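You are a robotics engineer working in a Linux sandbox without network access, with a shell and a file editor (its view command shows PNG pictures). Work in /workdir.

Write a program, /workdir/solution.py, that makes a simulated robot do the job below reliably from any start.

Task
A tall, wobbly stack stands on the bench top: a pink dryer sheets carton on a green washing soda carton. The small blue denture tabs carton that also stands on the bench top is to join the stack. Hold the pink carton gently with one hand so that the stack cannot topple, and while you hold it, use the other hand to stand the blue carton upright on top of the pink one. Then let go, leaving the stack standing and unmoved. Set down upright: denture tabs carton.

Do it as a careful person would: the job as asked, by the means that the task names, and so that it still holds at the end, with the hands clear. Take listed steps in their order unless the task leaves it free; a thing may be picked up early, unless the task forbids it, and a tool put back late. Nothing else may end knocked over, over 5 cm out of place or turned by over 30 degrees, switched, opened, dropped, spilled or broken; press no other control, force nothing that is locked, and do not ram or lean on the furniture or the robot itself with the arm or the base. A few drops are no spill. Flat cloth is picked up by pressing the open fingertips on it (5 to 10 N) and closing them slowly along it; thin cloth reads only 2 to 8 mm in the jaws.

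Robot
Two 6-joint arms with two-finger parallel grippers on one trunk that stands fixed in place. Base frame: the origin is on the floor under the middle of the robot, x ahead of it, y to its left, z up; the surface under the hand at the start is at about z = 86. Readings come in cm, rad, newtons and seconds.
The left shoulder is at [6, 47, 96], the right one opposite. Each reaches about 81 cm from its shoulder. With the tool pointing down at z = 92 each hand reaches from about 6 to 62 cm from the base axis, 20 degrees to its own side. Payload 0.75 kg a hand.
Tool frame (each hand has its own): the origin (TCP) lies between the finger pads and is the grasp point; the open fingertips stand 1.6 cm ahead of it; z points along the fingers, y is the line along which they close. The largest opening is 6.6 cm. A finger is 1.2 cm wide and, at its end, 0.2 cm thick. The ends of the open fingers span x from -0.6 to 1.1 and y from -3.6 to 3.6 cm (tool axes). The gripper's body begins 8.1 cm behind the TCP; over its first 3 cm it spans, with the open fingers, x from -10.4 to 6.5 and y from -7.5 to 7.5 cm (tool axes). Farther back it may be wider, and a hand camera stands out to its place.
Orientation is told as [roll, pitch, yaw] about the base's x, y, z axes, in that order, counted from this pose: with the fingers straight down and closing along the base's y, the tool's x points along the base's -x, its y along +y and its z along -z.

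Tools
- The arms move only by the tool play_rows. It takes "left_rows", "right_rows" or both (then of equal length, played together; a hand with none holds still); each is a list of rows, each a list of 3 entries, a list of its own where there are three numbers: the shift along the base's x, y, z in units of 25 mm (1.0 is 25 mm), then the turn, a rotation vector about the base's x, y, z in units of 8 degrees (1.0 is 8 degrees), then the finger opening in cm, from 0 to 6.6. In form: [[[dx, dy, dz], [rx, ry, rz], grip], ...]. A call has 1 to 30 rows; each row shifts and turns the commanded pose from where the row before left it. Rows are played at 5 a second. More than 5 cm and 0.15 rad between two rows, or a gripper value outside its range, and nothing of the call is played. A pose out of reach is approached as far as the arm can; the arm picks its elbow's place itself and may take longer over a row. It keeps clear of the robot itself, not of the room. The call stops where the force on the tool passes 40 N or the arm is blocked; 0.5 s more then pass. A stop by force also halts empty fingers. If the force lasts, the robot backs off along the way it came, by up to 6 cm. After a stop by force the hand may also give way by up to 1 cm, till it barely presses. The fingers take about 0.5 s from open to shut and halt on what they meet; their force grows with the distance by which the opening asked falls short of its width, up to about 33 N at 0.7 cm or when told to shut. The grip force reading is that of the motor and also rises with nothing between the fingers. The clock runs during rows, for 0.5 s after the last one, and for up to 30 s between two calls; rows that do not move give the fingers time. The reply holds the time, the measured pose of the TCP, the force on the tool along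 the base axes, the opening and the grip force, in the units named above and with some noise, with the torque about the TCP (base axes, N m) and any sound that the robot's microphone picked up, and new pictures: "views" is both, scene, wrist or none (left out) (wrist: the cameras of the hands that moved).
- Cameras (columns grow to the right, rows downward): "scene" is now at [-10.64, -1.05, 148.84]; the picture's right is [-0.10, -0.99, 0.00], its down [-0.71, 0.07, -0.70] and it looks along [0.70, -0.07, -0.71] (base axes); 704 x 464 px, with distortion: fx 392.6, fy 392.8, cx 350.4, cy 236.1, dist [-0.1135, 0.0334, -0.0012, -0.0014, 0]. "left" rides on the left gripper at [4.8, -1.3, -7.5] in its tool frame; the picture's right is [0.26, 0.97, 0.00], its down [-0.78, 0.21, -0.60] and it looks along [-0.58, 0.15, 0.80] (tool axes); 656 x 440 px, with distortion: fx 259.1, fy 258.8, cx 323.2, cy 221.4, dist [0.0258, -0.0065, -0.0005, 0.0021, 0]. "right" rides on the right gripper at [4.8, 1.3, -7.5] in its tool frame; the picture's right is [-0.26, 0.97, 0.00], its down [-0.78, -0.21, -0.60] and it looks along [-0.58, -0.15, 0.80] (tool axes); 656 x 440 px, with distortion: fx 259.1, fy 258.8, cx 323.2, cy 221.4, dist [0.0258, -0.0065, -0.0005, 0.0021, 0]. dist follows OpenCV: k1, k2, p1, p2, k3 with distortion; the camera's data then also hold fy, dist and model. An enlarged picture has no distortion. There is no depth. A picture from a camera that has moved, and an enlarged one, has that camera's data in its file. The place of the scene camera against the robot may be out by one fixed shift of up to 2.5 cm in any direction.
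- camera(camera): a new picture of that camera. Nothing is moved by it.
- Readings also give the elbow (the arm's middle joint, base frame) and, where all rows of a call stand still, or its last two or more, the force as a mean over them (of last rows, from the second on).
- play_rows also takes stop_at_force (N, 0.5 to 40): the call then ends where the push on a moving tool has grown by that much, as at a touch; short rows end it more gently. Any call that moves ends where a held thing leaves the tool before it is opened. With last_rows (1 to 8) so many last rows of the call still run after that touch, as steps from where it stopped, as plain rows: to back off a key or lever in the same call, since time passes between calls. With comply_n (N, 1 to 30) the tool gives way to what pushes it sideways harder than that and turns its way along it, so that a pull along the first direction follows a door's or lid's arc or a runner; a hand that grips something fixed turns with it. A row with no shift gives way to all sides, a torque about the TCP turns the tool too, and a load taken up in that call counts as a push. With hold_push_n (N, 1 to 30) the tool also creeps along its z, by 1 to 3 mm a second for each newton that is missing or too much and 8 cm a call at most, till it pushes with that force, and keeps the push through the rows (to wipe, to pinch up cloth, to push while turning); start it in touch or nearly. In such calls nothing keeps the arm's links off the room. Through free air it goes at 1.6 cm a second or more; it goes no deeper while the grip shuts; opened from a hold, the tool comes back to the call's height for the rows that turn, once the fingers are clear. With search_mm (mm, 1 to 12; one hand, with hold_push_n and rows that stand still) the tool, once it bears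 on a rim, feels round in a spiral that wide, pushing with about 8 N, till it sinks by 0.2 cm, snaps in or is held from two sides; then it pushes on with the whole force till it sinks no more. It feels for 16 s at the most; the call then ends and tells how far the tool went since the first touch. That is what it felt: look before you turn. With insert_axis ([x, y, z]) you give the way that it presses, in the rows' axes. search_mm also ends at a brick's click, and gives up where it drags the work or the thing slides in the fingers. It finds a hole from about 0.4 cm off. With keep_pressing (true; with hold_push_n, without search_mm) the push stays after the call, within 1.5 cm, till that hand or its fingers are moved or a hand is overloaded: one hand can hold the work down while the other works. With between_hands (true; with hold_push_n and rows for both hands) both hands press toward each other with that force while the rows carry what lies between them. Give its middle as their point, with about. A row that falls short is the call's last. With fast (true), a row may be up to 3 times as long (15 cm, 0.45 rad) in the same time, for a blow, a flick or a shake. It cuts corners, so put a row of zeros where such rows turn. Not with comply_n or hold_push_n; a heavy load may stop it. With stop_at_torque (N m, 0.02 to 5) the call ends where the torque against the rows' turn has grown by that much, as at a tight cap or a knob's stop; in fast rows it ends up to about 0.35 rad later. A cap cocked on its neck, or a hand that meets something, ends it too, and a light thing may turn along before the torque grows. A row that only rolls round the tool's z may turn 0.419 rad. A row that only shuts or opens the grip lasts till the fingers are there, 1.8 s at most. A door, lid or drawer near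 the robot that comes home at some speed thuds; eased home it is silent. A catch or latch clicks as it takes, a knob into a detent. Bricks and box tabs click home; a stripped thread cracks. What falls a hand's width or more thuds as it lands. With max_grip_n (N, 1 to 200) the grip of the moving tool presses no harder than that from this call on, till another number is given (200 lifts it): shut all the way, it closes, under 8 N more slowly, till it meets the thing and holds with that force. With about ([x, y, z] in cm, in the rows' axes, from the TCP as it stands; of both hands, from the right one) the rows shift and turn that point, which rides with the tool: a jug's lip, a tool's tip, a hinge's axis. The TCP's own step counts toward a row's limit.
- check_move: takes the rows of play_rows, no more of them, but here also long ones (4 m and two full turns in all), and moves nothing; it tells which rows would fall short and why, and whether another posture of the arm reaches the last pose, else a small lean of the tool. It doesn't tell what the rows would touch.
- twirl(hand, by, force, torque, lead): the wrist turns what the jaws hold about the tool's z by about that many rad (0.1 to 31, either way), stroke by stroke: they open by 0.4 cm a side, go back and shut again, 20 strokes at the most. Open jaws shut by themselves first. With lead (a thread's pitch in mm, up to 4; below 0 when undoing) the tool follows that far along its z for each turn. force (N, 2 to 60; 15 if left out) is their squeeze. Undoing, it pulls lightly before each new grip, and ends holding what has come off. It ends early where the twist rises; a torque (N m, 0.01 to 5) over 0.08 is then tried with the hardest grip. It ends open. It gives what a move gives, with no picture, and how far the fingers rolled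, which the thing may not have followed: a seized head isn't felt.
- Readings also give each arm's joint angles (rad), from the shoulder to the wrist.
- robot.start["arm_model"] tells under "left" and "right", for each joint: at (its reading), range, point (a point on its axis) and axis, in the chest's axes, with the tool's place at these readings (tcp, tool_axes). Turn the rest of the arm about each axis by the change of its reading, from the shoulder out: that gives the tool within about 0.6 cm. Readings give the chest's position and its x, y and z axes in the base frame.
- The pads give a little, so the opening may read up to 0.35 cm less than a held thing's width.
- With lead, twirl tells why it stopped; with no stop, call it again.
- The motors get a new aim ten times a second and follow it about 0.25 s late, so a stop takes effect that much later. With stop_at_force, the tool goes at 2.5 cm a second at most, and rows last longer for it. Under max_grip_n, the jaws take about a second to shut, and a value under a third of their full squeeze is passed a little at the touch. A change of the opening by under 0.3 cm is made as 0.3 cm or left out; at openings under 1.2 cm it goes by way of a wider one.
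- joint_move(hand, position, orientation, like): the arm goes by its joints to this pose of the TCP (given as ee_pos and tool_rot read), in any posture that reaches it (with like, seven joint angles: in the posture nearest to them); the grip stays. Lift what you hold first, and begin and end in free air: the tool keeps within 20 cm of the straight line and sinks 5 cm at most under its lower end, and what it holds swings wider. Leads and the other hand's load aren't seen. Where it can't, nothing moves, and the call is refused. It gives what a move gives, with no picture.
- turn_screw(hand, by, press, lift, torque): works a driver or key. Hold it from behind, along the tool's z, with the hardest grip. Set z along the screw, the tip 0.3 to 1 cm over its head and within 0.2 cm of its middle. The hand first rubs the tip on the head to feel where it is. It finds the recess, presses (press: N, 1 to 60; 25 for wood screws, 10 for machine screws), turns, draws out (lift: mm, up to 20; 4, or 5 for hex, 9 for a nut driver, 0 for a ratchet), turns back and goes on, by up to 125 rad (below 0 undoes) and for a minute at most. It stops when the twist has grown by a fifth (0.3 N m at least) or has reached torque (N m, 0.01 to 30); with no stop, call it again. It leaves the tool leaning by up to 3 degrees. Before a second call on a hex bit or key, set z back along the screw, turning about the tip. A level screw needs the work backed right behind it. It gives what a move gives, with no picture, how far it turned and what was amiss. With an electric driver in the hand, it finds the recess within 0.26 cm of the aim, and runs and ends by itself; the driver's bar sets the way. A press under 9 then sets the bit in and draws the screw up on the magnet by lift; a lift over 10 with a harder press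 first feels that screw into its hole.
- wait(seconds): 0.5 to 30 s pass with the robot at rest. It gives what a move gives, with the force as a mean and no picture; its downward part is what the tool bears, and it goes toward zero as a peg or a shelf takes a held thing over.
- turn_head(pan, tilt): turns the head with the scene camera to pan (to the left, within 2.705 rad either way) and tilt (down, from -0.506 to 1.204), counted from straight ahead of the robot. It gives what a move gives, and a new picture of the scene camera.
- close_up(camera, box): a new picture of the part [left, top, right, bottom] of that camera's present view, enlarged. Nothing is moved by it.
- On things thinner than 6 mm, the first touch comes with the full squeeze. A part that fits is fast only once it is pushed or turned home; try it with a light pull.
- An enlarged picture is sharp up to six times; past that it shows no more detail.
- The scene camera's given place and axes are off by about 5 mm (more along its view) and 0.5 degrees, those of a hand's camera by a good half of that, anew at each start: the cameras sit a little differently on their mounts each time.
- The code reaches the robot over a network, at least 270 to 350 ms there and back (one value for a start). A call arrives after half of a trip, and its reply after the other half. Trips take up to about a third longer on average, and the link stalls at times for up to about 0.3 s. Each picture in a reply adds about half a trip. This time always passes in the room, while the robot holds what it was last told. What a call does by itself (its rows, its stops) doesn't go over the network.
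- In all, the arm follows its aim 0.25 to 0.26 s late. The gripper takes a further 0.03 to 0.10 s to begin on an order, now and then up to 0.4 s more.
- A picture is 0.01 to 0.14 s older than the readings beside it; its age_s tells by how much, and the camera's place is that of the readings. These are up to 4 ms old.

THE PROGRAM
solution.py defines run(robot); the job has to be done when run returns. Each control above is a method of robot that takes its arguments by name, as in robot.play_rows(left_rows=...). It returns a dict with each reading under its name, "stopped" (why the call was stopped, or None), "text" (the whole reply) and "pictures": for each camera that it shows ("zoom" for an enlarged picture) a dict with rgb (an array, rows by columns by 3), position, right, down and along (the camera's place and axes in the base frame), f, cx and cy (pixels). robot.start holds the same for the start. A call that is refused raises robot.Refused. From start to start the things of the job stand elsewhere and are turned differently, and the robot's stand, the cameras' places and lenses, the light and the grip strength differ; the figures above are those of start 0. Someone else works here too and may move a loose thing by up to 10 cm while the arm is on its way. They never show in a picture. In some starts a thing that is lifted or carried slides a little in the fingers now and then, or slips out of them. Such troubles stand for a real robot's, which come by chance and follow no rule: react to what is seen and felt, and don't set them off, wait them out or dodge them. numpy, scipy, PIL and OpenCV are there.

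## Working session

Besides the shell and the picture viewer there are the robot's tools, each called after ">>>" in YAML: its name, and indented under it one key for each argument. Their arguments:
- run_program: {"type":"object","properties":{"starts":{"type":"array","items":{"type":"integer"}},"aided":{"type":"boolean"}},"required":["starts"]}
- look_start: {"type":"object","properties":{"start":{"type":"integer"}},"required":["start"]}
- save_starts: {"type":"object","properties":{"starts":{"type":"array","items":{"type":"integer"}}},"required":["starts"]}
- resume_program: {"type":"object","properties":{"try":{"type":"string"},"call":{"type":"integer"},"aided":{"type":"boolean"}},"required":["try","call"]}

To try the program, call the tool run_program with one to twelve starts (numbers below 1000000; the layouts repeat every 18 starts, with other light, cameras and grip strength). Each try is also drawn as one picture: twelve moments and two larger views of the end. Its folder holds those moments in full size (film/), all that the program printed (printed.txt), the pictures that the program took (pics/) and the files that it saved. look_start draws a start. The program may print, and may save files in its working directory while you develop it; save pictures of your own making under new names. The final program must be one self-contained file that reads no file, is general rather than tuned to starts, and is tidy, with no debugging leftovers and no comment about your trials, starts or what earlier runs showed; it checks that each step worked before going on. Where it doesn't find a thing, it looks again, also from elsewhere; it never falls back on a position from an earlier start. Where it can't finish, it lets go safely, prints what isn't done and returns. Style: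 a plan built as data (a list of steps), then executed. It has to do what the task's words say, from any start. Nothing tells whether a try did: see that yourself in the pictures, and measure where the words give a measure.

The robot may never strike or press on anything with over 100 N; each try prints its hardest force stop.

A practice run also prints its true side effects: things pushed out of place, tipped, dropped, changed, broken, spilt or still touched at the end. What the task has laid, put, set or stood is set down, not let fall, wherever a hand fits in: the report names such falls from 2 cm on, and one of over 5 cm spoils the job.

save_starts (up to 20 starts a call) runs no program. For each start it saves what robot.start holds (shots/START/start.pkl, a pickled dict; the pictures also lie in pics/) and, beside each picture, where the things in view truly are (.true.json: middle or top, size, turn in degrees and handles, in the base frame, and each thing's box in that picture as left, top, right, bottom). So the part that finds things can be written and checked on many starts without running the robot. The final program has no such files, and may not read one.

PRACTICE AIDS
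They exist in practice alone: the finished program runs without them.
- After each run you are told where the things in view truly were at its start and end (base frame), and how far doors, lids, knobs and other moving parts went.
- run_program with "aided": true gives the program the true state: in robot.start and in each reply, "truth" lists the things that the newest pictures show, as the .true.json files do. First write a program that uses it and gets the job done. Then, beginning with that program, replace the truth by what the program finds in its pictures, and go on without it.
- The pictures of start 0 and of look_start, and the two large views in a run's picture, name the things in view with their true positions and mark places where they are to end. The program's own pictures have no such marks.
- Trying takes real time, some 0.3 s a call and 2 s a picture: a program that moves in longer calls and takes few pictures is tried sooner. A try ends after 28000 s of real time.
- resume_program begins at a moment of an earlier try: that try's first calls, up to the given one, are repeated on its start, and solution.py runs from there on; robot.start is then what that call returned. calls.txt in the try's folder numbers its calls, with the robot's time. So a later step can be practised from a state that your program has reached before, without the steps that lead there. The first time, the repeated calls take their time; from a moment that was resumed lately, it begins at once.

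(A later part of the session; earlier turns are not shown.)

```bash
cd /workdir/dev; cat p3_arm.py p4_plan.py
```

```text
# ---------------------------------------------------------------- moving an arm

class Chain:
    """An arm's kinematics: a turning shoulder, an elbow and a three-joint wrist."""

    JOINTS = [0, 1, 3, 4, 5, 6]

    def __init__(self, start, side):
        model = start["arm_model"][side]
        points = np.array(model["point"])
        self.chest = pose(start["chest position"], np.array(start["chest axes"]).T)
        self.shoulder, upper, lower = points[1], points[3] - points[1], points[5] - points[3]
        self.upper, self.lower = np.linalg.norm(upper), np.linalg.norm(lower)
        self.tool = np.linalg.norm(model["tcp"] - points[5])
        self.crook = np.arcsin(np.cross(UP, unit(upper)) @ model["axis"][1]) - model["at"][1]
        self.sense = np.sign(model["axis"][0][2])
        self.low, self.high = np.array(model["range"])[self.JOINTS].T

    def _forearm(self, swing, pitch):
        return Rotation.from_euler("ZY", np.stack([self.sense * swing, pitch], -1))

    def links(self, postures):
        """Elbows, wrists and tool poses for rows of joint angles."""
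        q = np.atleast_2d(postures)
        forearm = self._forearm(q[:, 0], q[:, 1] + q[:, 2])
        elbow = self.shoulder + self._forearm(q[:, 0], q[:, 1] + self.crook).apply(UP * self.upper)
        wrist = elbow + forearm.apply(UP * self.lower)
        tools = np.tile(np.eye(4), (len(q), 1, 1))
        tools[:, :3, :3] = (forearm * Rotation.from_euler("ZYZ", q[:, 3:] * (self.sense, 1, self.sense))).as_matrix()
        tools[:, :3, 3] = wrist + tools[:, :3, 2] * self.tool
        return carry(self.chest, elbow), carry(self.chest, wrist), self.chest @ tools

    def solve(self, tool, bend):
        """The joint angles for a tool pose, with the wrist bent one way (1) or the other (-1); None if too far."""
        tool = inverse(self.chest) @ tool
        reach = tool[:3, 3] - tool[:3, 2] * self.tool - self.shoulder
        span = np.linalg.norm(reach)
        if not 8 < span < self.upper + self.lower - 0.1:
            return None
        lean = np.arccos(reach[2] / span)
        upper = lean - np.arccos((span ** 2 + self.upper ** 2 - self.lower ** 2) / (2 * span * self.upper))
        lower = lean + np.arccos((span ** 2 + self.lower ** 2 - self.upper ** 2) / (2 * span * self.lower))
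        swing = self.sense * np.arctan2(reach[1], reach[0])
        wrist = self._forearm(swing, lower).as_matrix().T @ tool[:3, :3]
        return np.array([swing, upper - self.crook, lower - upper + self.crook,
                         self.sense * np.arctan2(bend * wrist[1, 2], bend * wrist[0, 2]),
                         bend * np.arccos(np.clip(wrist[2, 2], -1, 1)),
                         self.sense * np.arctan2(bend * wrist[2, 1], -bend * wrist[2, 0])])

    def slack(self, postures):
        """The least angle by which these postures stay inside the joints' ranges."""
        return min(np.min(postures - self.low), np.min(self.high - postures))


def between(a, b, count):
    """Evenly spaced values after a, up to and including b."""
    return a + np.multiply.outer(np.arange(1, count + 1) / count, b - a)


class Arm:
    """Drives one arm to poses of the world as the head camera sees it.

    Each joint trails its command by a sag and by a dead band of friction; both are learnt from
    the readings and added to the command. The hand also lies a little off where it is read; the
    cameras tell by how much, and `offset` and `twist` keep that. `load` is the pose of the blue
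    carton in the tool frame while the hand carries it.
    """

    SAG = np.array([0, -13, -7, -4, 0, 0]) / 1000
    BAND = np.array([3, 17, 7.5, 3.5, 5, 3]) / 1000
    JITTER = 0.0025
    STRAIGHT = 0.15

    def __init__(self, robot, side):
        self.robot, self.side, self.chain = robot, side, Chain(robot.start, side)
        self.offset, self.twist = np.zeros(3), np.zeros(3)
        self.lag = np.column_stack([self.SAG, self.BAND])
        self.doubt = np.tile(np.diag([0.005, 0.002]) ** 2, (6, 1, 1))
        self.heading = np.zeros(6)
        self.opening, self.load, self.way_out = OPEN, None, []
        self.note(robot.start)
        self.command, self.home = self.read, self.posture
        self.mount = inverse(self.read) @ View.stated_camera(robot.start["pictures"][side])

    def note(self, reply):
        side = self.side
        self.read = pose(reply[side + "_ee_pos"],
                         Rotation.from_euler("xyz", reply[side + "_tool_rot"]).as_matrix() @ TOOL_DOWN)
        self.posture = np.array(reply[side + "_joint angles"])[Chain.JOINTS]
        finer = self.chain.solve(self.read, self.bend)
        if finer is not None and np.abs(finer - self.posture).max() < 0.01:
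            self.posture = finer
        self.width = reply[side + "_grip_width"]

    @property
    def hand(self):
        return nudged(self.read, self.offset, self.twist)

    @property
    def bend(self):
        return 1 if self.posture[4] > 0 else -1

    def is_at(self, hand):
        """Take note of where the hand has been seen to be."""
        self.offset, self.twist = hand[:3, 3] - self.read[:3, 3], turn_between(self.read, hand)

    def view(self, reply):
        view = View(reply["pictures"][self.side], self.hand @ self.mount)
        hide_fingers(view, self.hand, self.width)
        return view

    def hands(self, postures):
        """Where the hand will truly be at these postures."""
        tools = self.chain.links(postures)[2]
        tools[:, :3, :3] = turn(self.twist) @ tools[:, :3, :3]
        tools[:, :3, 3] += self.offset
        return tools

    def solve(self, hand, bend=None):
        return self.chain.solve(nudged(hand, -self.offset, -self.twist), bend or self.bend)

    def _play(self, commands, **options):
        """Command these tool poses, one row each."""
        rows = []
        for command in commands:
            shift, vector = command[:3, 3] - self.command[:3, 3], turn_between(self.command, command)
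            count = int(max(np.linalg.norm(shift) / 4.5, np.linalg.norm(vector) / 0.14)) + 1
            rows += [[(shift / count / 2.5).tolist(), (vector / count / (8 * DEG)).tolist(), self.opening]] * count
            self.command = command
        while rows:
            extra = options if len(rows) <= 30 else {}
            reply = self._check(self.robot.play_rows(**{self.side + "_rows": rows[:30]}, **extra))
            rows = rows[30:]
        return reply

    def _check(self, reply):
        """Take the readings after a move, and raise if it was cut short."""
        self.note(reply)
        why = reply["stopped"] or next((reply[key] for key in reply if "out of reach" in key), None)
        if why:
            self.command = self.read
            self.doubt[:, 0, 0] += 0.02 ** 2
            raise (Knock if "force" in why or "blocked" in why else Trouble)(f"the {self.side} arm was stopped: {why}")
        return reply

    def _vault(self, posture):
        """Go to a posture by the joints, as rows may stall at a straight wrist; whether the robot would."""
        aim = posture + self.lag[:, 0]
        command = self.chain.links(aim)[2][0]
        angles = Rotation.from_matrix(command[:3, :3] @ TOOL_DOWN).as_euler("xyz")
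        try:
            reply = self.robot.joint_move(hand=self.side, position=command[:3, 3].tolist(),
                                          orientation=angles.tolist(), like=np.insert(aim, 2, 0.0).tolist())
        except self.robot.Refused:
            say("!!", "vault refused")  # DEV
            return False
        self.command = command
        self._check(reply)
        say("  vault", f"{(self.posture - posture).round(3)} t {reply['time_s']}")  # DEV
        return True

    def follow(self, postures, learn=True, **options):
        """Lead the joints through these postures, then ease the command so that they stay put."""
        headings, pivot = [], self.posture
        for posture in postures:
            moved = np.abs(posture - pivot) > 0.002
            self.heading = np.where(moved, np.sign(posture - pivot), self.heading)
            pivot = np.where(moved, posture, pivot)
            headings.append(self.heading)
        travel = np.abs(postures[-1] - self.posture)
        sag, band = self.lag.T
        aims = list(postures + sag + band * headings)
        aims += [aims[-1]] * 2 + [postures[-1] + sag] * learn
        reply = self._play(self.chain.links(aims)[2], **options)
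        if learn:
            self._learn(postures[-1] - self.posture, travel)
            self.heading = np.zeros(6)
        return reply

    def _learn(self, misses, travel):
        """One step of a Kalman filter on each joint's sag and dead band."""
        for joint in np.flatnonzero((self.heading != 0) & (np.abs(misses) < 0.05)):
            doubt, slope = self.doubt[joint], np.array([1, self.heading[joint]])
            doubt[0, 0] += min(0.0007 + 0.006 * travel.max(), 0.006) ** 2
            gain = doubt @ slope / (slope @ doubt @ slope + self.JITTER ** 2)
            self.lag[joint] += gain * misses[joint]
            doubt -= np.outer(gain, slope @ doubt)

    def trace(self, hands, **options):
        """Move the hand through these poses, one a row."""
        postures = [self.solve(hand) for hand in hands]
        if any(posture is None for posture in postures) or self.chain.slack(np.array(postures)) < 0.01:
            raise Trouble(f"the {self.side} arm cannot reach there")
        return self.follow(np.array(postures), **options)

    def glide(self, goal, pace=1.0, **options):
        """Move the hand on a straight line, by about pace cm a row."""
        start = self.hand
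        count = int(max(apart(start, goal), 25 * np.linalg.norm(turn_between(start, goal))) / pace) + 2
        return self.trace([blend(start, goal, share) for share in between(0.0, 1.0, count)], **options)

    def swing(self, route, pace=3.0, **options):
        """Move from posture to posture along a route, starting and ending gently."""
        dense = np.vstack([self.posture] + [between(a, b, 30) for a, b in zip([self.posture] + route, route)])
        places = self.chain.links(dense)[2][:, :3, 3]
        steps = np.maximum(np.linalg.norm(np.diff(places, axis=0), axis=1), 25 * np.abs(np.diff(dense, axis=0)).max(1))
        lengths = np.concatenate([[0], np.cumsum(steps)])
        shares = between(0.0, 1.0, int(1.25 * lengths[-1] / pace) + 3)
        shares -= 0.5 * np.sin(2 * np.pi * shares) / (2 * np.pi)
        postures = np.column_stack([np.interp(shares * lengths[-1], lengths, angles) for angles in dense.T])
        legs = np.split(postures, np.flatnonzero(np.diff(np.abs(postures[:, 4]) < self.STRAIGHT)) + 1)
        for leg, following in zip(legs, legs[1:]):
            if abs(leg[0, 4]) >= self.STRAIGHT or not self._vault(following[0]):
                self.follow(leg, learn=False)
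        reply = self.follow(legs[-1], **options)
        if np.abs(self.posture - route[-1]).max() > 0.2:
            raise Trouble(f"the {self.side} arm did not come into its posture")
        return reply

    def sink(self, hand):
        """Lower the hand past a pose till it lags behind, which means that it bears on something."""
        for depth in np.arange(0.7, 3.8, 0.6):
            goal = backed(hand, 0, -depth)
            self.glide(goal, 0.35, learn=False)
            say("  lower", f"depth {depth:.1f} miss {(self.hand[:3, 3] - goal[:3, 3]).round(2)}")  # DEV
            if self.hand[2, 3] - goal[2, 3] > 0.55:
                return
        raise Trouble(f"the {self.side} hand comes down on nothing")

    def rest(self):
        """Command the posture that the arm has, so that it pushes no more than keeps a load seated."""
        self.heading = np.zeros(6)
        tool = self.chain.links(self.posture + self.lag[:, 0])[2][0]
        return self._play([tool if self.load is None else nudged(tool, -0.25 * UP)] * 2)

    def grip(self, opening, force):
        self.opening = float(opening)
        return self._play([self.command] * 8, max_grip_n=force)

    def holds(self, carton):
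        return self.opening < OPEN and -0.7 < self.width - 2 * carton.half[1] < 0.9

    def mark(self, hand):
        """Add a pose to the way by which the hand is to come back out."""
        self.way_out.append(nudged(hand, -self.offset, -self.twist))

    def back_out(self):
        while self.way_out:
            self.glide(nudged(self.way_out.pop(), self.offset, self.twist))


# ---------------------------------------------------------------- choosing grasps and routes

PADS, TIPS = np.array([0, 0, 1.0]), np.array([0.875, 0, 1.72])
LIFT = 4.0
FINGER_BALLS = [(x, side * y, z, radius) for side in (-1, 1)
                for x, y, z, radius in ((0.3, 3.5, 1.2, 0.6), (0.1, 4.2, -1.5, 1.5), (-0.2, 5.3, -4.8, 2.3))]
BODY_BALLS = [(0, -4.5, -9.6, 3.2), (0, 4.5, -9.6, 3.2), (4.3, -1.3, -9, 2.3), (4.3, 1.3, -9, 2.3),
              (-5.5, 0, -10, 2.4), (-9.5, 0, -10, 2.4), (0, 0, -10, 3.6), (0, 0, -15, 4), (0, 0, -20, 4.5)]
HAND_BALLS = np.array(FINGER_BALLS + BODY_BALLS)
LOAD_BALLS = np.array([(x, 0, z, 2.6) for x in (-1.8, 1.8) for z in (-3.1, 0, 3.1)])

Grip = namedtuple("Grip", "arm box grasp bend")
Stroke = namedtuple("Stroke", "arm hands way bend")


def grasp_at(contact, dip, part=PADS):
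    """The tool in a carton's frame: along its x, dipping, camera underneath, with a part of the jaws at contact."""
    return pose(contact, turn((0, dip * DEG - np.pi / 2, 0)) @ TOOL_DOWN) @ pose(-part)


def askew(dip, skew):
    """A shallow grasp on the blue carton with the hand swung aside; the closing jaws turn the carton into line."""
    grasp = grasp_at((0, 0, 0), dip)
    outside = np.min(BLUE.half / np.maximum(np.abs(grasp[:3, 2]), 1e-6))
    return grasp @ pose((0, 0, 2.2 - outside)) @ about(PADS, (skew * DEG, 0, 0))


# The deepest grasps come first: they leave the carton the most room to slide before it is lost.
SIDE_GRASPS = [grasp_at((0, 0, 1.25), 14), grasp_at((0, 0, 2.2), 10), grasp_at((-1.5, 0, 1.25), 14)]
OTHER_GRASPS = [grasp_at(contact, dip) for contact in ((0, 0, 1.25), (0, 0, 2.8), (-1.5, 0, 2.8))
                for dip in (60, 72, 45, 30, 14)] + [grasp_at((0, 0, 0), dip) for dip in range(-75, 271, 15)]
ASKEW_GRASPS = [askew(dip, skew) for dip in range(-75, 271, 15) for skew in (-14, 14)]
HOLDING_GRASP = grasp_at((3.0 - PINK.half[0], 0, 1.0), 10)


def lookout(hand, up=0.5):
    """From where the hand's camera first looks at a carton that it is to take."""
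    return nudged(backed(hand, 10, up), vector=hand[:3, 1] * 10 * DEG * (hand[2, 2] > -0.6))


def perch(hand):
    """Over the lookout, and higher than the carton."""
    return lookout(hand, 5.0 if hand[2, 2] > -0.6 else 1.5)


def both_ways(box):
    return box, box @ standing((0, 0, 0), np.pi)


def lies_flat(box):
    return abs(box[2, 1]) > 0.5


def cupping(box, way, side, dip):
    """The hand on a carton that lies flat: one fingertip on its top, the other on the side that it pushes along way."""
    width, height, _ = BLUE.half
    frame = pose(box[:3, 3], np.column_stack([side * np.cross(way, UP), side * way, UP]))
    touch = np.array([0, -side * width, height - 1.25])
    return frame @ about(touch, (side * 11 * DEG, 0, 0)) @ grasp_at(touch + (0, side * OPEN / 2, 0), dip, TIPS)


class Planner:
    """Weighs postures and routes against the bench, the stack and the things that stand about.

    The bench is open round the stack, from its front edge to the crowded back and left end
    (`clutter`), which the hand's body keeps out of. Places in that open space are given from the
    stack as (ahead, left): free spots, with a yaw in degrees, and where a load may be hoisted.
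    """

    DETOURS = ((0, 0), (0, 12), (0, 28), (10, 0), (10, 14), (12, 28))
    FREE_SPOTS = ((-2, -24, 75), (-6, -20, 85), (-2, -24, 25), (-13, -12, 85), (-13, 2, -85), (-13, 2, 90))
    HOISTS = ((-4, -17), (-4, -23), (-9, -14), (-9, -20), (-13, 3))
    OPEN_SPACE, DECK_SPACE = (-7, -27, 0), (8, -8, 0)

    def __init__(self, arms, pink):
        self.arms, self.pink, self.foreseen = arms, pink, {}
        self.leeway, self.failed = 0.0, []
        x, y, _ = pink[:3, 3]
        self.edge, self.back, self.left = x - 18, x + 9.5, y + 19
        self.solids = [(pose((x, y, DECK_Z - 50)), np.array([200, 200, 50])),
                       (pose((self.edge + 100, y, BENCH_Z - 50)), np.array([100, 200, 50])),
                       (nudged(pink, -UP * GREEN.half[2]), PINK.half + UP * GREEN.half[2])]
        self.clutter = [(pose((self.back + 30, y, BENCH_Z)), np.array([30, 200, 15])),
                        (pose((x + 18, self.left + 50, BENCH_Z)), np.array([30, 50, 11]))]

    def other(self, arm):
        return next(each for each in self.arms if each is not arm)

    def on_bench(self, box):
        return box[0, 3] > self.edge

    @staticmethod
    def balls(arm, postures, held=None):
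        """Centres, for each posture, and radii of balls that cover hand, forearm and load."""
        elbows, wrists, tools = arm.chain.links(postures)
        local = HAND_BALLS
        if held is not None:
            local = np.vstack([local, np.column_stack([carry(held, LOAD_BALLS[:, :3]), LOAD_BALLS[:, 3]])])
        hand = local[:, :3] @ (turn(arm.twist) @ tools[:, :3, :3]).transpose(0, 2, 1) + tools[:, None, :3, 3]
        forearm = between(wrists, elbows, 5).transpose(1, 0, 2)
        return np.concatenate([hand, forearm], 1) + arm.offset, np.concatenate([local[:, 3], [4.0] * 5])

    def clearance(self, arm, postures, held=None, blue=None):
        """For each posture, the narrowest gap between the arm and its surroundings."""
        centres, radii = self.balls(arm, postures, held)

        def gaps(box, half):
            beyond = np.abs(carry(inverse(box), centres)) - half
            return np.linalg.norm(np.maximum(beyond, 0), axis=2) + np.minimum(beyond.max(2), 0) - radii

        body = slice(len(FINGER_BALLS), len(HAND_BALLS))
        least = [gaps(*solid).min(1) for solid in self.solids + [(blue, BLUE.half)] * (blue is not None)]
        least += [gaps(*zone)[:, body].min(1) + 1 for zone in self.clutter]
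        other = self.other(arm)
        other_centres, other_radii = self.balls(other, self.foreseen.get(other, other.posture))
        spans = np.linalg.norm(centres[:, :, None] - other_centres[0], axis=3) - radii[:, None] - other_radii
        return np.min(least + [spans.min((1, 2)) - 2], 0)

    @staticmethod
    def postures(arm, hands, bend):
        """The postures for a run of hand poses, if the arm has room to correct itself at each."""
        postures = [arm.solve(hand, bend) for hand in hands]
        if any(posture is None for posture in postures):
            return None
        postures = np.array(postures)
        span = np.linalg.norm(arm.chain.links(postures)[1] - carry(arm.chain.chest, arm.chain.shoulder), axis=1)
        easy = (arm.chain.slack(postures) > 0.15 and np.abs(postures[:, 4]).min() > 0.35
                and span.max() < arm.chain.upper + arm.chain.lower - 1.5
                and np.abs(np.diff(postures, axis=0)).max(initial=0) < 1.0)
        return postures if easy else None

    def hazard(self, loads):
        """The cost of having the carton at these poses: tilted, high up, or near the rim of the open bench."""
        x, y, z = loads[:, :3, 3].T
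        fall = np.maximum(z - BENCH_Z - BLUE.half[2], 0)
        margins = np.maximum([x - self.edge, self.back - x, self.left - y], 0)
        return (20 * ramp(loads[:, 2, 2], 1, 0.75) + 2 * np.maximum(z - max(z[0], z[-1]), 0) + 0.06 * fall
                + 10 * np.exp(-np.square(margins / (2 + 0.22 * fall))).sum(0))

    def detours(self, first, last, held):
        """Triples of hand poses by which to go from one pose to another."""
        for leave, arrive in itertools.product(self.DETOURS, repeat=2):
            yield backed(first, leave[0]), backed(first, *leave), backed(last, *arrive)
        for place, share in itertools.product(self.HOISTS, (0, 0.5, 1)) if held is not None else ():
            axes = (blend(first, last, share) @ held)[:3, :3]
            near, far = (pose((*self.pink[:2, 3] + place, (end @ held)[2, 3]), axes) @ inverse(held)
                         for end in (first, last))
            yield blend(first, near, 0.5), near, far

    def route(self, arm, start, goal, held=None, blue=None, gap=2.5):
        """The best of some detours from one posture to another, as a list of postures; None if all are tight."""
        first, last = arm.hands([start, goal])
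        floor = min(gap, self.clearance(arm, [start, goal], held, blue).min() - 0.4)
        best, least = None, np.inf
        for lead, near, far in self.detours(first, last, held):
            shares = (1,) if held is None else (0.25, 0.5, 0.75, 1)
            stops = [arm.solve(hand, np.sign(start[4])) for hand in (lead, near)]
            stops += [arm.solve(blend(near, far, share), np.sign(goal[4])) for share in shares]
            stops = [stop for stop in stops if stop is not None and arm.chain.slack(stop) > 0.1] + [goal]
            line = np.vstack([between(a, b, 12) for a, b in zip([start] + stops, stops)])
            gaps = self.clearance(arm, line, held, blue)
            steps = np.abs(np.diff(line, axis=0, prepend=[start])) @ (4, 4, 3, 1, 2, 1)
            risk = 30 * np.exp(-gaps / 2)
            if held is not None:
                risk += self.hazard(arm.hands(line) @ held) + 15 * ramp(np.abs(line[:, 4]), 0.35, Arm.STRAIGHT)
            if gaps.min() > floor and steps @ (1 + risk) < least:
                best, least = stops, steps @ (1 + risk)
        return best

    def room(self, grip):
        """By how much the way in to a carton is wider than needed; negative if it won't do."""
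        hand = grip.box @ grip.grasp
        hands = [perch(hand), lookout(hand), backed(hand, 6), backed(hand, 3), hand, backed(hand, 0, LIFT)]
        postures = self.postures(grip.arm, hands, grip.bend)
        failures = sum(apart(hand, other) < 1.5 and hand[:3, 2] @ other[:3, 2] > 0.99 for other in self.failed)
        if postures is None or failures > 1:
            return -np.inf
        return np.min(self.clearance(grip.arm, postures) - (4.0, 4.0, 2.0, 1.5, 1.3, 1.3)) + self.leeway

    def spot_on_stack(self, arm, held, bend):
        """The blue carton's pose on the pink one, turned no more than the arm's reach demands."""
        place = self.pink[:3, 3] + UP * (PINK.half[2] + BLUE.half[2])
        outward = place - carry(arm.chain.chest, arm.chain.shoulder)
        square = yaw_of(facing(self.pink, outward))
        way = np.sign(wrap(np.arctan2(outward[1], outward[0]) - square))
        for angle in np.arange(0, 41, 4) * DEG:
            spot = standing(place, square + way * angle)
            hand = spot @ inverse(held)
            if self.postures(arm, [backed(hand, 10, LIFT), backed(hand, 0, 3.5), hand], bend) is not None:
                return spot
        return None

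    def hold(self, arm):
        """The grip on the pink carton's narrow side that is nearer to this arm."""
        box = facing(self.pink, self.pink[:3, 3] - carry(arm.chain.chest, arm.chain.shoulder))
        return Grip(arm, box, HOLDING_GRASP, 1)

    def grips(self, arm, blue, grasps):
        """The grips on the blue carton that there is room for; the tight ones come last."""
        grips = [Grip(arm, box, grasp, bend) for grasp in grasps for box in both_ways(blue) for bend in (1, -1)]
        scored = [(min(self.room(grip), 0.8), rank, grip) for rank, grip in enumerate(grips)]
        return [grip for room, rank, grip in sorted(scored, key=lambda row: 0.01 * row[1] - row[0]) if room > 0]

    def can_carry(self, grip, spot, back):
        """Whether the arm gets to this grip, and with the carton from there to a hover by the spot."""
        arm, hand = grip.arm, grip.box @ grip.grasp
        look, lifted, there = (arm.solve(each, grip.bend) for each in
                               (perch(hand), backed(hand, 0, LIFT), backed(spot @ grip.grasp, back, LIFT)))
        return (there is not None and self.route(arm, arm.posture, look, blue=grip.box) is not None
                and self.route(arm, lifted, there, inverse(grip.grasp)) is not None)

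    def side_grip(self, arm, blue):
        """A grip from the carton's side, the only kind with which the arm reaches the top of the stack."""
        hold = self.hold(self.other(arm))
        ahead = copy.copy(self)
        ahead.foreseen = {hold.arm: hold.arm.solve(hold.box @ hold.grasp, hold.bend)}
        if ahead.foreseen[hold.arm] is None:
            return None
        for grip in ahead.grips(arm, blue, SIDE_GRASPS):
            spot = self.spot_on_stack(arm, inverse(grip.grasp), grip.bend)
            if spot is not None and ahead.can_carry(grip, spot, 10):
                return grip
        return None

    def free_spots(self, stance):
        x, y, _ = self.pink[:3, 3]
        return [standing((x + ahead, y + left, 0), yaw * DEG) @ stance for ahead, left, yaw in self.FREE_SPOTS]

    def shift(self, arm, blue):
        """Some other grip, and a spot on the bench to which it takes the carton for a grip from the side."""
        grips = self.grips(arm, blue, OTHER_GRASPS + ASKEW_GRASPS * (self.leeway > 0))
        for stance in BLUE.stances(BENCH_Z, TUMBLES[:1 if blue[2, 2] > 0.5 else 3]):
            spots = [each for spot in self.free_spots(stance) for each in both_ways(spot)
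                     if (apart(spot, blue) > 2 or abs(spot[:3, 1] @ blue[:3, 1]) < 0.95)
                     and any(self.grips(taker, spot, SIDE_GRASPS[:1]) for taker in self.arms)]
            for grip, spot in itertools.product(grips, spots):
                if self.room(grip._replace(box=spot)) > self.leeway and self.can_carry(grip, spot, 0):
                    return grip, spot
        return None

    def next_move(self, arm, blue):
        """A grip on the blue carton, and the spot on the bench that it must go to first, if any."""
        grip = self.side_grip(arm, blue)
        return (grip, None) if grip else self.shift(arm, blue)

    def stroke(self, arm, blue, way, path):
        """The roomiest way for the fingertips to lead a carton that lies flat through a path of poses."""
        options = []
        for side, dip, bend in itertools.product((1, -1), (75, 90, 60, 45), (1, -1)):
            hands = [box @ inverse(blue) @ cupping(blue, way, side, dip) for box in path]
            postures = self.postures(arm, [backed(hands[0], 0, 10)] + hands + [backed(hands[-1], 5, 5)], bend)
            if postures is not None:
                room = min(self.clearance(arm, postures).min() - 1.3 + self.leeway, 0.8)
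                options.append((room - 0.001 * len(options), postures[0], Stroke(arm, hands, way, bend)))
        for room, start, stroke in sorted(options, key=lambda option: -option[0]):
            if room > 0 and self.route(arm, arm.posture, start, blue=blue) is not None:
                return stroke
        return None

    def roll(self, arm, blue):
        """A stroke that rolls a flat carton onto a narrow face, clear of any edge, where it can be taken."""
        for way in (blue[:3, 0], -blue[:3, 0]):
            edge = blue[:3, 3] + way * BLUE.half[0] - UP * BLUE.half[1]
            path = [about(edge, np.cross(UP, way) * angle * DEG) @ blue for angle in range(0, 91, 3)]
            ahead = path[-1][0, 3]
            if ahead > self.edge + 4 if self.on_bench(blue) else 2 < ahead < DECK_FRONT - 4:
                stroke = self.stroke(arm, blue, way, path[:24])
                if stroke is not None and self.next_move(arm, path[-1]) is not None:
                    return stroke
        return None

    def roll_or_drag(self, arm, blue):
        """A stroke that rolls a flat carton, or else one that drags it to where it can be rolled."""
        stroke = self.roll(arm, blue)
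        space = self.pink[:3, 3] + self.OPEN_SPACE if self.on_bench(blue) else self.DECK_SPACE
        for angle, side in itertools.product((0, 45, -45, 90, -90), (1, -1)):
            spot = nudged(blue, (space - blue[:3, 3]) * (1, 1, 0), UP * angle * DEG)
            if stroke is None and (angle or apart(spot, blue) > 4) and self.roll(arm, spot) is not None:
                path = [blend(blue, spot, share) for share in np.linspace(0, 1, 28)]
                stroke = self.stroke(arm, blue, side * blue[:3, 0], path)
        return stroke
```

```bash
cd /workdir/dev; cat p5_job.py
```

```text
# ---------------------------------------------------------------- the job

STEADYING_FORCE, CARRYING_FORCE, ROLLING_FORCE = 6.0, 10.0, 4.0
PINK_STANCES = PINK.stances(BENCH_Z + 2 * GREEN.half[2])
STACK_TOP = PINK_STANCES[0][2, 3] + PINK.half[2]
BLUE_STANCES = BLUE.stances(BENCH_Z, TUMBLES) + BLUE.stances(STACK_TOP)


class Job:
    """What is known of the cartons and the hands, and the steps that work on them."""

    def __init__(self, robot):
        self.robot, self.head = robot, Head(robot)
        self.arms = [Arm(robot, "right"), Arm(robot, "left")]
        self.pink = self.blue = self.planner = self.grip = self.holder = self.berth = self.spot = None

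    # ------------------------------------------------------------ looking

    def search(self, carton, stances):
        """Look all over the bench with the head, and failing that from the sides with the free hands."""
        for gaze in Head.GAZES:
            self.head.gaze(*gaze)
            box = self.head.scan(carton, stances)
            if box is not None:
                return box
        for arm in self.arms:
            if arm is not self.holder:
                for rough in self.survey(arm, carton, stances)[:2]:
                    seen = self.head.inspect(carton, rough.pose, 3.0)
                    if credible(seen, 0.45):
                        return seen.pose
                    if carton is BLUE and credible(rough, 0.6):
                        return rough.pose
        raise Trouble(f"the {carton.name} is nowhere to be seen")

    def survey(self, arm, carton, stances):
        """Turn a parked hand's camera on the middle of the bench; gives what it finds there."""
        inward = turn(UP * -np.sign(arm.hand[1, 3]) * 80 * DEG) @ turn((0, -20 * DEG, 0)) @ TOOL_DOWN
        reply = arm.glide(pose(arm.hand[:3, 3] + (10, 0, 0), inward), 2.0, views="wrist")
        if carton is BLUE:
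            self.sight(arm, reply, PINK, self.pink, 3.0)
        view = arm.view(reply)
        arm.swing([arm.home])
        arm.is_at(arm.read)
        return Finder(view, carton).candidates(stances)

    def check_unmoved(self, carton, box):
        """Raise if the head sees that a carton has been moved. One that is merely hidden passes."""
        seen = self.head.inspect(carton, box, 0.7)
        now = seen.pose if credible(seen, 0.45) else None
        if now is None:
            self.head.gaze(*self.head.toward(box[:3, 3]))
            now = self.head.scan(carton, BLUE_STANCES if carton is BLUE else PINK_STANCES)
        if now is not None and (apart(self.head.at_height(now, box[2, 3]), box) > 1.5
                                or abs(now[:3, 1] @ box[:3, 1]) < np.cos(6 * DEG)):
            raise Trouble(f"the {carton.name} has been moved")

    @staticmethod
    def sight(arm, reply, carton, box, doubt):
        """Work out where a hand truly is from how its camera sees a carton of known pose; whether it could."""
        seen = Finder(arm.view(reply), carton).locate(box, doubt)
        if seen is not None:
            arm.is_at(box @ inverse(seen) @ arm.hand)
        return seen is not None

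    @staticmethod
    def see_grip(arm, reply):
        """Measure with the hand's camera how the blue carton hangs in the fingers; gives how far it has slid."""
        if not arm.holds(BLUE):
            raise Trouble(f"the blue carton has slipped out of the {arm.side} hand")
        before = arm.hand @ arm.load
        seen = Finder(arm.view(reply), BLUE).locate(before, 1.0)
        if seen is None:
            return 0.0
        arm.load = inverse(arm.hand) @ seen
        return apart(before, seen) + 5 * np.linalg.norm(turn_between(before, seen))

    def see_over_stack(self, guess, doubt, standing_there=False):
        """The blue carton's pose, measured against the pink one in the same picture."""
        view = self.head.close_up((BLUE, guess), (PINK, self.pink))
        blue = Finder(view, BLUE).locate(guess, doubt, 0.3)
        pink = Finder(view, PINK).locate(self.pink, 0.4)
        if pink is None or apart(self.head.at_height(pink, self.pink[2, 3]), self.pink) > 2.5:
            raise Trouble("the pink carton is not where it stood")
        if blue is None:
            raise Trouble("the blue carton cannot be made out over the stack")
        if standing_there:
            if abs(blue[2, 3] - pink[2, 3] - PINK.half[2] - BLUE.half[2]) > 1.8:
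                raise Trouble("the blue carton is not on the pink one")
            blue = self.head.at_height(blue, STACK_TOP + BLUE.half[2])
        return nudged(blue, self.pink[:3, 3] - self.head.at_height(pink, self.pink[2, 3])[:3, 3])

    # ------------------------------------------------------------ handling

    def travel(self, arm, hand, bend, **options):
        """Go round the obstacles to a hand pose."""
        goal, loose = arm.solve(hand, bend), all(each.load is None for each in self.arms)
        for gap in (2.5, 0.8) if goal is not None else ():
            route = self.planner.route(arm, arm.posture, goal, arm.load, self.blue if loose else None, gap)
            if route is not None:
                return arm.swing(route, 3.0 if arm.load is None else 2.0, **options)
        raise Trouble(f"the {arm.side} arm finds no clear way")

    def steer(self, arm, goal, carton, box, doubt, aside):
        """Bring the hand to a pose by a carton, correcting by its camera till it is less than aside cm off line."""
        for _ in range(5):
            if not self.sight(arm, arm.glide(goal, views="wrist"), carton, box, doubt):
                raise Trouble(f"the {arm.side} hand does not see the {carton.name} before it")
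            doubt = max(0.4 * doubt, 0.3)
            miss = carry(inverse(goal), arm.hand[:3, 3] + 1.6 * arm.hand[:3, 2]) - (0, 0, 1.6)
            say("  miss", f"{miss.round(2)} {(turn_between(goal, arm.hand) / DEG).round(1)} off {arm.offset.round(2)} tw {(arm.twist / DEG).round(1)}")  # DEV
            if (abs(miss[1]) < aside and np.linalg.norm(miss) < 0.6 + aside
                    and np.linalg.norm(turn_between(goal, arm.hand)) < 3 * DEG):
                return
        raise Trouble(f"the {arm.side} hand cannot line up with the {carton.name}")

    def take(self, grip, carton, force):
        """Steer the open hand round a carton, and close it."""
        arm, box, hand = grip.arm, grip.box, grip.box @ grip.grasp
        aside = 0.3 * (OPEN / 2 - carton.half[1])
        outside = np.abs(grip.grasp[::2, 2]) @ carton.half[::2] + grip.grasp[:3, 3] @ grip.grasp[:3, 2] + 1.7
        self.check_unmoved(carton, box)
        self.travel(arm, perch(hand), grip.bend)
        self.check_unmoved(carton, box)
        self.planner.failed.append(hand)
        arm.mark(arm.hand)
        self.steer(arm, lookout(hand), carton, box, 2.0, 0.9)
        if np.linalg.norm(arm.offset) > 3:
            self.check_unmoved(carton, box)
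        for back, doubt in ((outside + 1, 0.8), (outside / 2, 0.3), (0, 0.3)):
            arm.mark(arm.hand)
            self.steer(arm, backed(hand, back), carton, box, doubt, aside)
        arm.grip(0, force)
        say("  gripped", f"width {arm.width}")  # DEV
        if not arm.holds(carton):
            raise Trouble(f"the {arm.side} hand has not got the {carton.name}")
        self.planner.failed.pop()

    def lift(self, grip, berth):
        """Take the blue carton and lift it; gives how far it slid. A hand that withdraws leaves it at berth."""
        arm = grip.arm
        self.take(grip, BLUE, CARRYING_FORCE)
        held = inverse(arm.hand) @ grip.box
        squared = about(PADS, np.cross(held[:3, 1], (0, np.sign(held[1, 1]), 0)))
        arm.load, arm.way_out = squared @ held, []
        self.berth = berth, grip.bend, arm.offset, arm.twist
        return self.see_grip(arm, arm.glide(backed(arm.hand, 0, LIFT), views="wrist"))

    @staticmethod
    def lower(arm, spot):
        arm.sink(spot @ inverse(arm.load))
        arm.rest()

    def put_down(self, arm, spot, bend):
        """Carry the blue carton to a spot, set it down and let go."""
        self.see_grip(arm, self.travel(arm, backed(spot @ inverse(arm.load), 0, LIFT), bend, views="wrist"))
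        guess = arm.hand @ arm.load
        seen = Finder(self.head.close_up((BLUE, guess)), BLUE).locate(guess, 1.2)
        if seen is not None:
            arm.is_at(seen @ inverse(arm.load))
        arm.glide(backed(spot @ inverse(arm.load), 0, 1.2))
        self.lower(arm, spot)
        self.let_go(arm)

    def lead(self, arm, hands, way, bend):
        """Press the fingertips on the blue carton where it lies, lead it through a stroke and withdraw."""
        say("grip", f"stroke {arm.side} way {way.round(2)} z {hands[0][:3, 2].round(2)} -> {hands[-1][:3, 2].round(2)} by {(hands[-1][:3, 3] - hands[0][:3, 3]).round(1)} bend {bend}")  # DEV
        self.travel(arm, backed(hands[0], 0, 10), bend)
        arm.mark(arm.hand)
        for height, doubt, slack in ((7.0, 2.0, 0.9), (2.5, 0.8, 0.4), (0.5, 0.3, 0.4)):
            self.steer(arm, nudged(hands[0], UP * height - 0.7 * way), BLUE, self.blue, doubt, slack)
        arm.glide(nudged(hands[0], 0.4 * way + 0.5 * UP), 0.3)
        arm.sink(nudged(hands[0], 0.4 * way))
        depth = hands[0][2, 3] - arm.hand[2, 3] + 0.9
        pressing = [nudged(hand, 0.4 * way - depth * UP) for hand in hands]
        arm.glide(pressing[0], 0.3, learn=False)
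        arm.grip(0, ROLLING_FORCE)
        arm.trace(pressing, learn=False)
        say("  led", f"width {arm.width} {(arm.hand[:3, 3] - pressing[-1][:3, 3]).round(2)}")  # DEV
        arm.mark(backed(hands[-1], 5, 5))
        self.withdraw(arm)

    def let_go(self, arm):
        """Open a hand and draw it out."""
        if arm.opening < OPEN:
            arm.rest()
            arm.grip(OPEN, CARRYING_FORCE)
            if arm.width < OPEN - 0.4:
                arm.grip(OPEN, 3 * CARRYING_FORCE)
        if arm.load is not None:
            self.blue, arm.load, arm.way_out = arm.hand @ arm.load, None, []
            arm.mark(backed(arm.hand, 10, 3))
            arm.mark(backed(arm.hand, 5, 1))
        if arm is self.holder:
            self.holder = None
        arm.back_out()

    def withdraw(self, arm):
        """Put down what a hand carries, let go, and park the arm."""
        if arm.load is not None and arm.holds(BLUE):
            arm.back_out()
            spot, bend, arm.offset, arm.twist = self.berth
            self.put_down(arm, spot, bend)
        self.let_go(arm)
        if np.abs(arm.posture - arm.home).max() > 0.2 and self.planner is not None:
            self.travel(arm, arm.hands(arm.home)[0], 1)
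        arm.is_at(arm.read)

    def regroup(self):
        for arm in self.arms:
            if arm is not self.holder:
                self.withdraw(arm)

    def give_up(self):
        for arm in sorted(self.arms, key=lambda arm: arm is self.holder):
            for _ in range(3):
                try:
                    self.withdraw(arm)
                    break
                except (Trouble, self.robot.Refused) as trouble:
                    print(f"Could not withdraw the {arm.side} hand: {trouble}.")

    # ------------------------------------------------------------ steps

    def align_cameras(self):
        for arm in self.arms:
            mount = calibrate_mount(self.robot.start["pictures"][arm.side], arm.mount)
            if mount is None:
                mount = calibrate_mount(self.robot.camera(camera=arm.side)["pictures"][arm.side], arm.mount)
            say("mount", f"{arm.side} {mount is not None}")  # DEV
            if mount is not None:
                arm.mount = mount

    def find_stack(self):
        box, stance = self.search(PINK, PINK_STANCES), PINK_STANCES[0]
        if abs(box[2, 3] - stance[2, 3]) > 6 or tilt_of(box) > 8 * DEG:
            raise Trouble("the pink carton does not stand on the green one")
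        self.head.raise_by(stance[2, 3] - box[2, 3])
        self.pink = standing((*box[:2, 3], 0), yaw_of(box)) @ stance
        self.planner = Planner(self.arms, self.pink)

    def find_blue(self):
        box = self.search(BLUE, BLUE_STANCES)
        stances = BLUE_STANCES if self.planner.on_bench(box) else BLUE.stances(DECK_Z, TUMBLES)
        stance = min(stances, key=lambda stance: np.abs(stance[2] - box[2]) @ (10, 10, 10, 1))
        if np.abs(stance[2] - box[2]) @ (10, 10, 10, 1) > 4:
            raise Trouble("the blue carton does not rest on a level place")
        place = self.head.at_height(box, stance[2, 3])[:2, 3]
        self.blue = standing((*place, 0), yaw_of(box @ inverse(stance))) @ stance

    def _with_room(self, plan):
        """The first answer of plan(arm, blue): a free arm comes before the holding one, a near before a far one."""
        def order(option):
            arm, leeway = option
            return arm is self.holder, leeway, apart(arm.hands(arm.home)[0], self.blue)

        for arm, self.planner.leeway in sorted(itertools.product(self.arms, (0.0, 0.7)), key=order):
            if arm is self.holder:
                self.withdraw(arm)
            answer = plan(arm, self.blue)
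            if answer is not None:
                return answer
        raise Trouble("no hand has room to take the blue carton")

    def raise_blue(self):
        """A carton that has fallen on its broad face is too wide for the jaws: roll it onto a narrow one."""
        for _ in range(4):
            if not lies_flat(self.blue):
                return
            self.lead(*self._with_room(self.planner.roll_or_drag))
            self.find_blue()
        if lies_flat(self.blue):
            raise Trouble("the blue carton still lies flat")

    def choose_grip(self):
        """Find a grip from the side; where there is none, first move the carton to where there is."""
        for _ in range(4):
            self.grip, spot = self._with_room(self.planner.next_move)
            say("grip", f"{self.grip.arm.side} az {yaw_of(self.grip.box) / DEG:.0f} dip {np.arctan2(-self.grip.grasp[2, 2], self.grip.grasp[0, 2]) / DEG:.0f} at {self.grip.grasp[:3, 3].round(1)} bend {self.grip.bend} leeway {self.planner.leeway} to {spot is not None and (spot[:3, 3].round(), round(yaw_of(spot) / DEG))}")  # DEV
            if spot is None:
                return
            self.lift(self.grip, spot)
            self.withdraw(self.grip.arm)
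            self.find_blue()
        raise Trouble("the blue carton does not come to stand where a hand can take it")

    def hold_pink(self):
        arm = self.planner.other(self.grip.arm)
        if self.holder is not arm:
            self.take(self.planner.hold(arm), PINK, STEADYING_FORCE)
            self.holder = arm

    def pick_up_blue(self):
        if self.lift(self.grip, self.grip.box) > 1.2:
            raise Trouble("the blue carton has slid in the fingers")

    def _choose_spot(self, arm):
        self.spot = self.planner.spot_on_stack(arm, arm.load, self.grip.bend)
        if self.spot is None:
            raise Trouble(f"the {arm.side} arm does not reach the top of the stack")

    def _see_load(self, arm, doubt, standing_there=False):
        """Correct the hand's pose by where the blue carton shows; gives how far that is from its spot."""
        if not arm.holds(BLUE):
            raise Trouble(f"the blue carton has slipped out of the {arm.side} hand")
        blue = self.see_over_stack(arm.hand @ arm.load, doubt, standing_there)
        arm.is_at(blue @ inverse(arm.load))
        say("  load", f"{(blue[:3, 3] - self.spot[:3, 3]).round(2)} tilt {tilt_of(blue) / DEG:.1f}")  # DEV
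        return blue[:3, 3] - self.spot[:3, 3], tilt_of(blue)

    def bring_blue(self):
        arm = self.grip.arm
        self._choose_spot(arm)
        hover = backed(self.spot @ inverse(arm.load), 10, LIFT)
        self.see_grip(arm, self.travel(arm, hover, self.grip.bend, views="wrist"))
        self._see_load(arm, 2.0)
        self._choose_spot(arm)
        hover = backed(self.spot @ inverse(arm.load), 10, LIFT)
        if arm.hand[2, 3] < hover[2, 3] - 1.5:
            arm.glide(hover)
        arm.mark(hover)

    def line_up_blue(self):
        arm = self.grip.arm
        for height in (3.5, 1.2, 1.2, 1.2, 1.2):
            arm.glide(backed(self.spot @ inverse(arm.load), 0, height))
            miss, tilt = self._see_load(arm, 0.7)
            if height > 2:
                arm.mark(arm.hand)
            elif np.linalg.norm(miss[:2]) < 0.5 and tilt < 2 * DEG:
                return
        if np.linalg.norm(miss[:2]) > 1.0 or tilt > 5 * DEG:
            raise Trouble("the blue carton cannot be lined up over the pink one")

    def set_down_blue(self):
        arm = self.grip.arm
        for allowed in (0.6, 0.8, 1.2):
            self.holder.note(self.robot.wait(seconds=0.5))
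            if not self.holder.holds(PINK):
                self.withdraw(self.holder)
                raise Trouble("the hold on the pink carton is lost")
            self.lower(arm, self.spot)
            miss, tilt = self._see_load(arm, 0.5, standing_there=True)
            if np.linalg.norm(miss[:2]) < allowed and tilt < 5 * allowed * DEG:
                return
            arm.glide(backed(arm.hand, 0, 1.2), 0.5)
            arm.glide(backed(self.spot @ inverse(arm.load), 0, 1.2), 0.5)
        raise Trouble("the blue carton does not come to stand in the middle of the pink one")

    def release_blue(self):
        self.let_go(self.grip.arm)

    def check_stack(self):
        blue = self.see_over_stack(self.blue, 0.5, standing_there=True)
        say("  stack", f"{(blue[:3, 3] - self.pink[:3, 3]).round(2)} tilt {tilt_of(blue) / DEG:.1f}")  # DEV
        if np.linalg.norm(blue[:2, 3] - self.pink[:2, 3]) > 1.6 or tilt_of(blue) > 6 * DEG:
            raise Trouble("the blue carton does not stand squarely on the pink one")

    def release_pink(self):
        if self.holder is not None:
            self.let_go(self.holder)


Step = namedtuple("Step", "words action again_from")

FIND_STACK, FIND_BLUE = "find the stack", "find the blue carton"
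PLAN = [
    Step("align the hand cameras", Job.align_cameras, None),
    Step(FIND_STACK, Job.find_stack, None),
    Step(FIND_BLUE, Job.find_blue, None),
    Step("raise the blue carton if it lies flat", Job.raise_blue, FIND_BLUE),
    Step("get a clear way to grip the blue carton", Job.choose_grip, FIND_BLUE),
    Step("hold the pink carton", Job.hold_pink, FIND_STACK),
    Step("pick up the blue carton", Job.pick_up_blue, FIND_BLUE),
    Step("bring the blue carton to the stack", Job.bring_blue, FIND_BLUE),
    Step("line the blue carton up over the pink one", Job.line_up_blue, FIND_BLUE),
    Step("stand the blue carton on the pink one", Job.set_down_blue, FIND_BLUE),
    Step("let go of the blue carton", Job.release_blue, None),
    Step("check that the blue carton stands", Job.check_stack, FIND_BLUE),
    Step("let go of the pink carton", Job.release_pink, None),
    Step("draw both hands clear", Job.regroup, None),
    Step("check that the stack stands unmoved", Job.check_stack, FIND_STACK),
]
SETBACKS, KNOCK_COUNTS_AS = 8, 4


def run(robot):
    job, names = Job(robot), [step.words for step in PLAN]
    index = setbacks = 0
    while setbacks < SETBACKS:
        try:
            job.regroup()
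            for index in range(index, len(PLAN)):
                say("==", names[index])  # DEV
                PLAN[index].action(job)
            print("Done: the blue carton stands on the stack, and both hands are clear.")
            return
        except (Trouble, robot.Refused) as trouble:
            print(f"Could not {names[index]}: {trouble}.")
            say("!!", str(trouble))  # DEV
            index = names.index(PLAN[index].again_from or names[index])
            setbacks += KNOCK_COUNTS_AS if isinstance(trouble, Knock) else 1
    job.give_up()
    print("Not done: " + ", ".join(names[index:]) + ".")
```

```bash
cd /workdir; ls runs/028_start218 | head -20; grep -n -E "^\[?(5[0-9]|6[0-9]|7[0-9])\b" runs/028_start218/log.txt | cut -c1-230 | head -70; head -5 runs/028_start218/log.txt | cut -c1-200
```

```text
calls.txt
film
film.png
log.pkl
log.txt
pics
printed.txt
solution.py
75:[50]     truth dentu ([16.5, -7.6, 105.9], 27.0, 20)
76:[51]     truth dentu ([10.1, -0.9, 92.7], 10.0, 26)
77:[52]     truth dentu ([9.6, 0.9, 88.5], 11.0, 0)
78:[52] !! dropped from [ 9. -1. 96.]
79:[56] == find the blue carton
80:[59] inspect blue carton d [0. 0. 0.] [0. 0. 0.] s 0.00 m 0.00 zoom
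81:[63] inspect blue carton d [ 2.67 -0.28  0.37] [  0.1  -0.6 -17.3] s 0.39 m 0.45 zoom
82:[64] inspect blue carton d [ 0.12 -0.08 -0.42] [-0.2 -1.4  0.1] s 0.67 m 0.73 zoom
83:[65] inspect blue carton d [ 0.61 -0.19 -1.56] [0.2 0.  5.8] s 0.00 m 0.00 zoom
84:[65] == raise the blue carton if it lies flat
85:[65] == get a clear way to grip the blue carton
86:[65] grip right az 101 dip 14 at [-1.   0.   1.5] bend -1 leeway 0.0 to False
87:[65] == hold the pink carton
88:[65] == pick up the blue carton
89:[66] inspect blue carton d [-0.1   0.16 -0.12] [-0.2 -0.7  0. ] s 0.70 m 0.72 zoom
90:[68]   vault [ 0.   -0.   -0.    0.02  0.01 -0.03] t 196.3
91:[70] inspect blue carton d [-0.1   0.16 -0.12] [-0.2 -0.7  0. ] s 0.70 m 0.72 zoom
92:[71] locate blue carton d [-1.11  3.31 -0.34] [-7.6 -1.4  3.6] s 0.48 m 0.57 right
93:[71]   miss [ 2.9   0.3  -2.88] [ 7.1  1.4 -3.7] off [ 0.32 -3.98 -1.6 ] tw [ 7.6  1.4 -3.6]
94:[72] locate blue carton d [-0.35  0.27 -0.78] [-0.6  0.2 -0.3] s 0.40 m 0.57 right
95:[72]   miss [-0.16 -0.29 -0.65] [ 0.2 -0.2  0.4] off [ 0.72 -4.29 -0.93] tw [ 8.3  1.2 -3.2]
96:[73] inspect blue carton d [-0.1   0.16 -0.12] [-0.2 -0.6  0.1] s 0.70 m 0.72 zoom
97:[74]     truth dentu ([9.6, 1.0, 88.6], 11.0, 2)
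98:[74] locate blue carton d [-0.08 -0.84 -0.11] [ 0.2  0.  -0.4] s 0.56 m 0.60 right
99:[74]   miss [-0.05 -0.26  0.69] [-0.3 -0.2  0.5] off [ 0.85 -3.43 -0.8 ] tw [ 8.   1.2 -2.8]
100:[75]     truth dentu ([8.2, 8.3, 85.5], 11.0, 90)
101:[75] locate blue carton d [0. 0. 0.] [0. 0. 0.] s 0.00 m 0.00 right
102:[75] locate blue carton d [ 0.71  0.4  -3.54] [-0. -0.  0.] s 0.00 m 0.00 right
103:[75] !! the right hand does not see the blue carton before it
[0] == align the hand cameras
[0] mount right True
[0] mount left True
[0] == find the stack
[1]     truth dryer ([41.0, 5.0, 108.5], -90.0, 0)
```

```bash
cd /workdir/dev; cat footer.py; cat t30.py; cat x8.py
```

```text
# ---- development only
import pickle, traceback
np.set_printoptions(precision=2, suppress=True, linewidth=200)
CALLS, NOTES, LINES, PICS = [], [], [], [None]

def say(tag, what, guess=None, seen=None, **more):
    text = f"{tag} {what}"
    if seen is not None:
        text += f" d {(seen.pose[:3, 3] - guess[:3, 3]).round(2)} {(turn_between(guess, seen.pose) / DEG).round(1)} s {seen.support:.2f} m {seen.match:.2f}"
        v = more.pop("view")
        more.update(camera=v.camera.copy(), free=np.packbits(v.free > 0.5), pic=PICS[0])
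        text += " " + PICS[0][1]
        NOTES.append(dict(tag=tag, what=what, call=len(CALLS) - 1, guess=guess, pose=seen.pose, support=seen.support, match=seen.match, **more))
    LINES.append(f"[{len(CALLS)}] " + text)

class Logged:
    def __init__(self, robot):
        self._robot, self.start, self.Refused = robot, robot.start, robot.Refused
        self._last = {}
    def __getattr__(self, name):
        def call(**kw):
            reply = getattr(self._robot, name)(**kw)
            CALLS.append((name, kw, reply))
            for cam in reply.get("pictures") or {}:
                PICS[0] = (len(CALLS) - 1, cam)
            if reply.get("stopped"):
                LINES.append(f"[{len(CALLS)}] STOP {reply['stopped']}")
            for line in reply.get("text", "").split("\n"):
                if "sound" in line.lower():
                    LINES.append(f"[{len(CALLS)}] {line}")
            for t in reply.get("truth") or []:
                if t["name"] in ("dryer sheets box", "washing soda box", "denture tabs box"):
                    now = (t["centre"], t["yaw"], t["tilt"])
                    if self._last.get(t["name"]) != now:
                        LINES.append(f"[{len(CALLS)}]     truth {t['name'][:5]} {now}")
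                    self._last[t["name"]] = now
            return reply
        return call

_run = run
def run(robot):
    try:
        _run(Logged(robot))
    except Exception:
        LINES.append(traceback.format_exc()); print(traceback.format_exc()[-600:])
    times = [r["time_s"] for _, _, r in CALLS if "time_s" in r]
    print("calls", len(CALLS), "time", times[-1] if times else 0)
    open("log.txt", "w").write("\n".join(LINES) + "\n")
    pickle.dump(dict(start=robot.start, calls=CALLS, notes=NOTES), open("log.pkl", "wb"))
from dbg import *
L=load(sys.argv[1]); ims=[]
for n in L['notes']:
    if n['pic'][0] in map(int,sys.argv[2:]):
        c=CART[n['what']]; v=view_of(L,n)
        sp=[n['doubt']]*3+[min(2.5*n['doubt'],8)*DEG]*3 if n['tag']=='locate' else [1,1,1,DEG,DEG,4*DEG]
        s=Finder(v,c).fit(n['guess'],sp); ims.append(cv2.resize(draw(v,c,s.pose),(656,440)))
while len(ims)%2: ims.append(ims[0]*0)
cv2.imwrite('../v/a.png',np.vstack([np.hstack(ims[k:k+2]) for k in range(0,min(len(ims),4),2)]))
_dropped = []
def _bring(job):
    if _dropped:
        return Job.bring_blue(job)
    _dropped.append(1)
    rng = np.random.default_rng(int(job.robot.start["pictures"]["scene"]["rgb"].sum()))
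    arm = job.grip.arm
    for _ in range(300):
        box = standing((rng.uniform(9, 13), rng.uniform(-16, 4), DECK_Z + 5.25 + 6), rng.uniform(0, 7))
        box = nudged(box, vector=box[:3, 0] * rng.choice([-1, 1]) * 28 * DEG)
        hand = box @ inverse(arm.load)
        q = job.planner.postures(arm, [hand, backed(hand, 10, 3)], job.grip.bend)
        if q is not None and job.planner.route(arm, arm.posture, q[0], arm.load) is not None and abs(carry(box, BLUE.rims[0])[:, 0].max()) < 18 and abs(box[0, 0]) > 0.6:
            break
    job.travel(arm, hand, job.grip.bend)
    arm.grip(OPEN, 10)
    raise Trouble(f"dropped from {arm.hand[:3, 3].round()}")
PLAN = [s._replace(action=_bring) if s.action is Job.bring_blue else s for s in PLAN]
```

```bash
cd /workdir; sed -n '/^\[155\]/,/^\[171\]/p' runs/028_start218/log.txt | cut -c1-200; cd dev; python3 t30.py 028_start218 71 73 163 164
```

```text
(no output)
```

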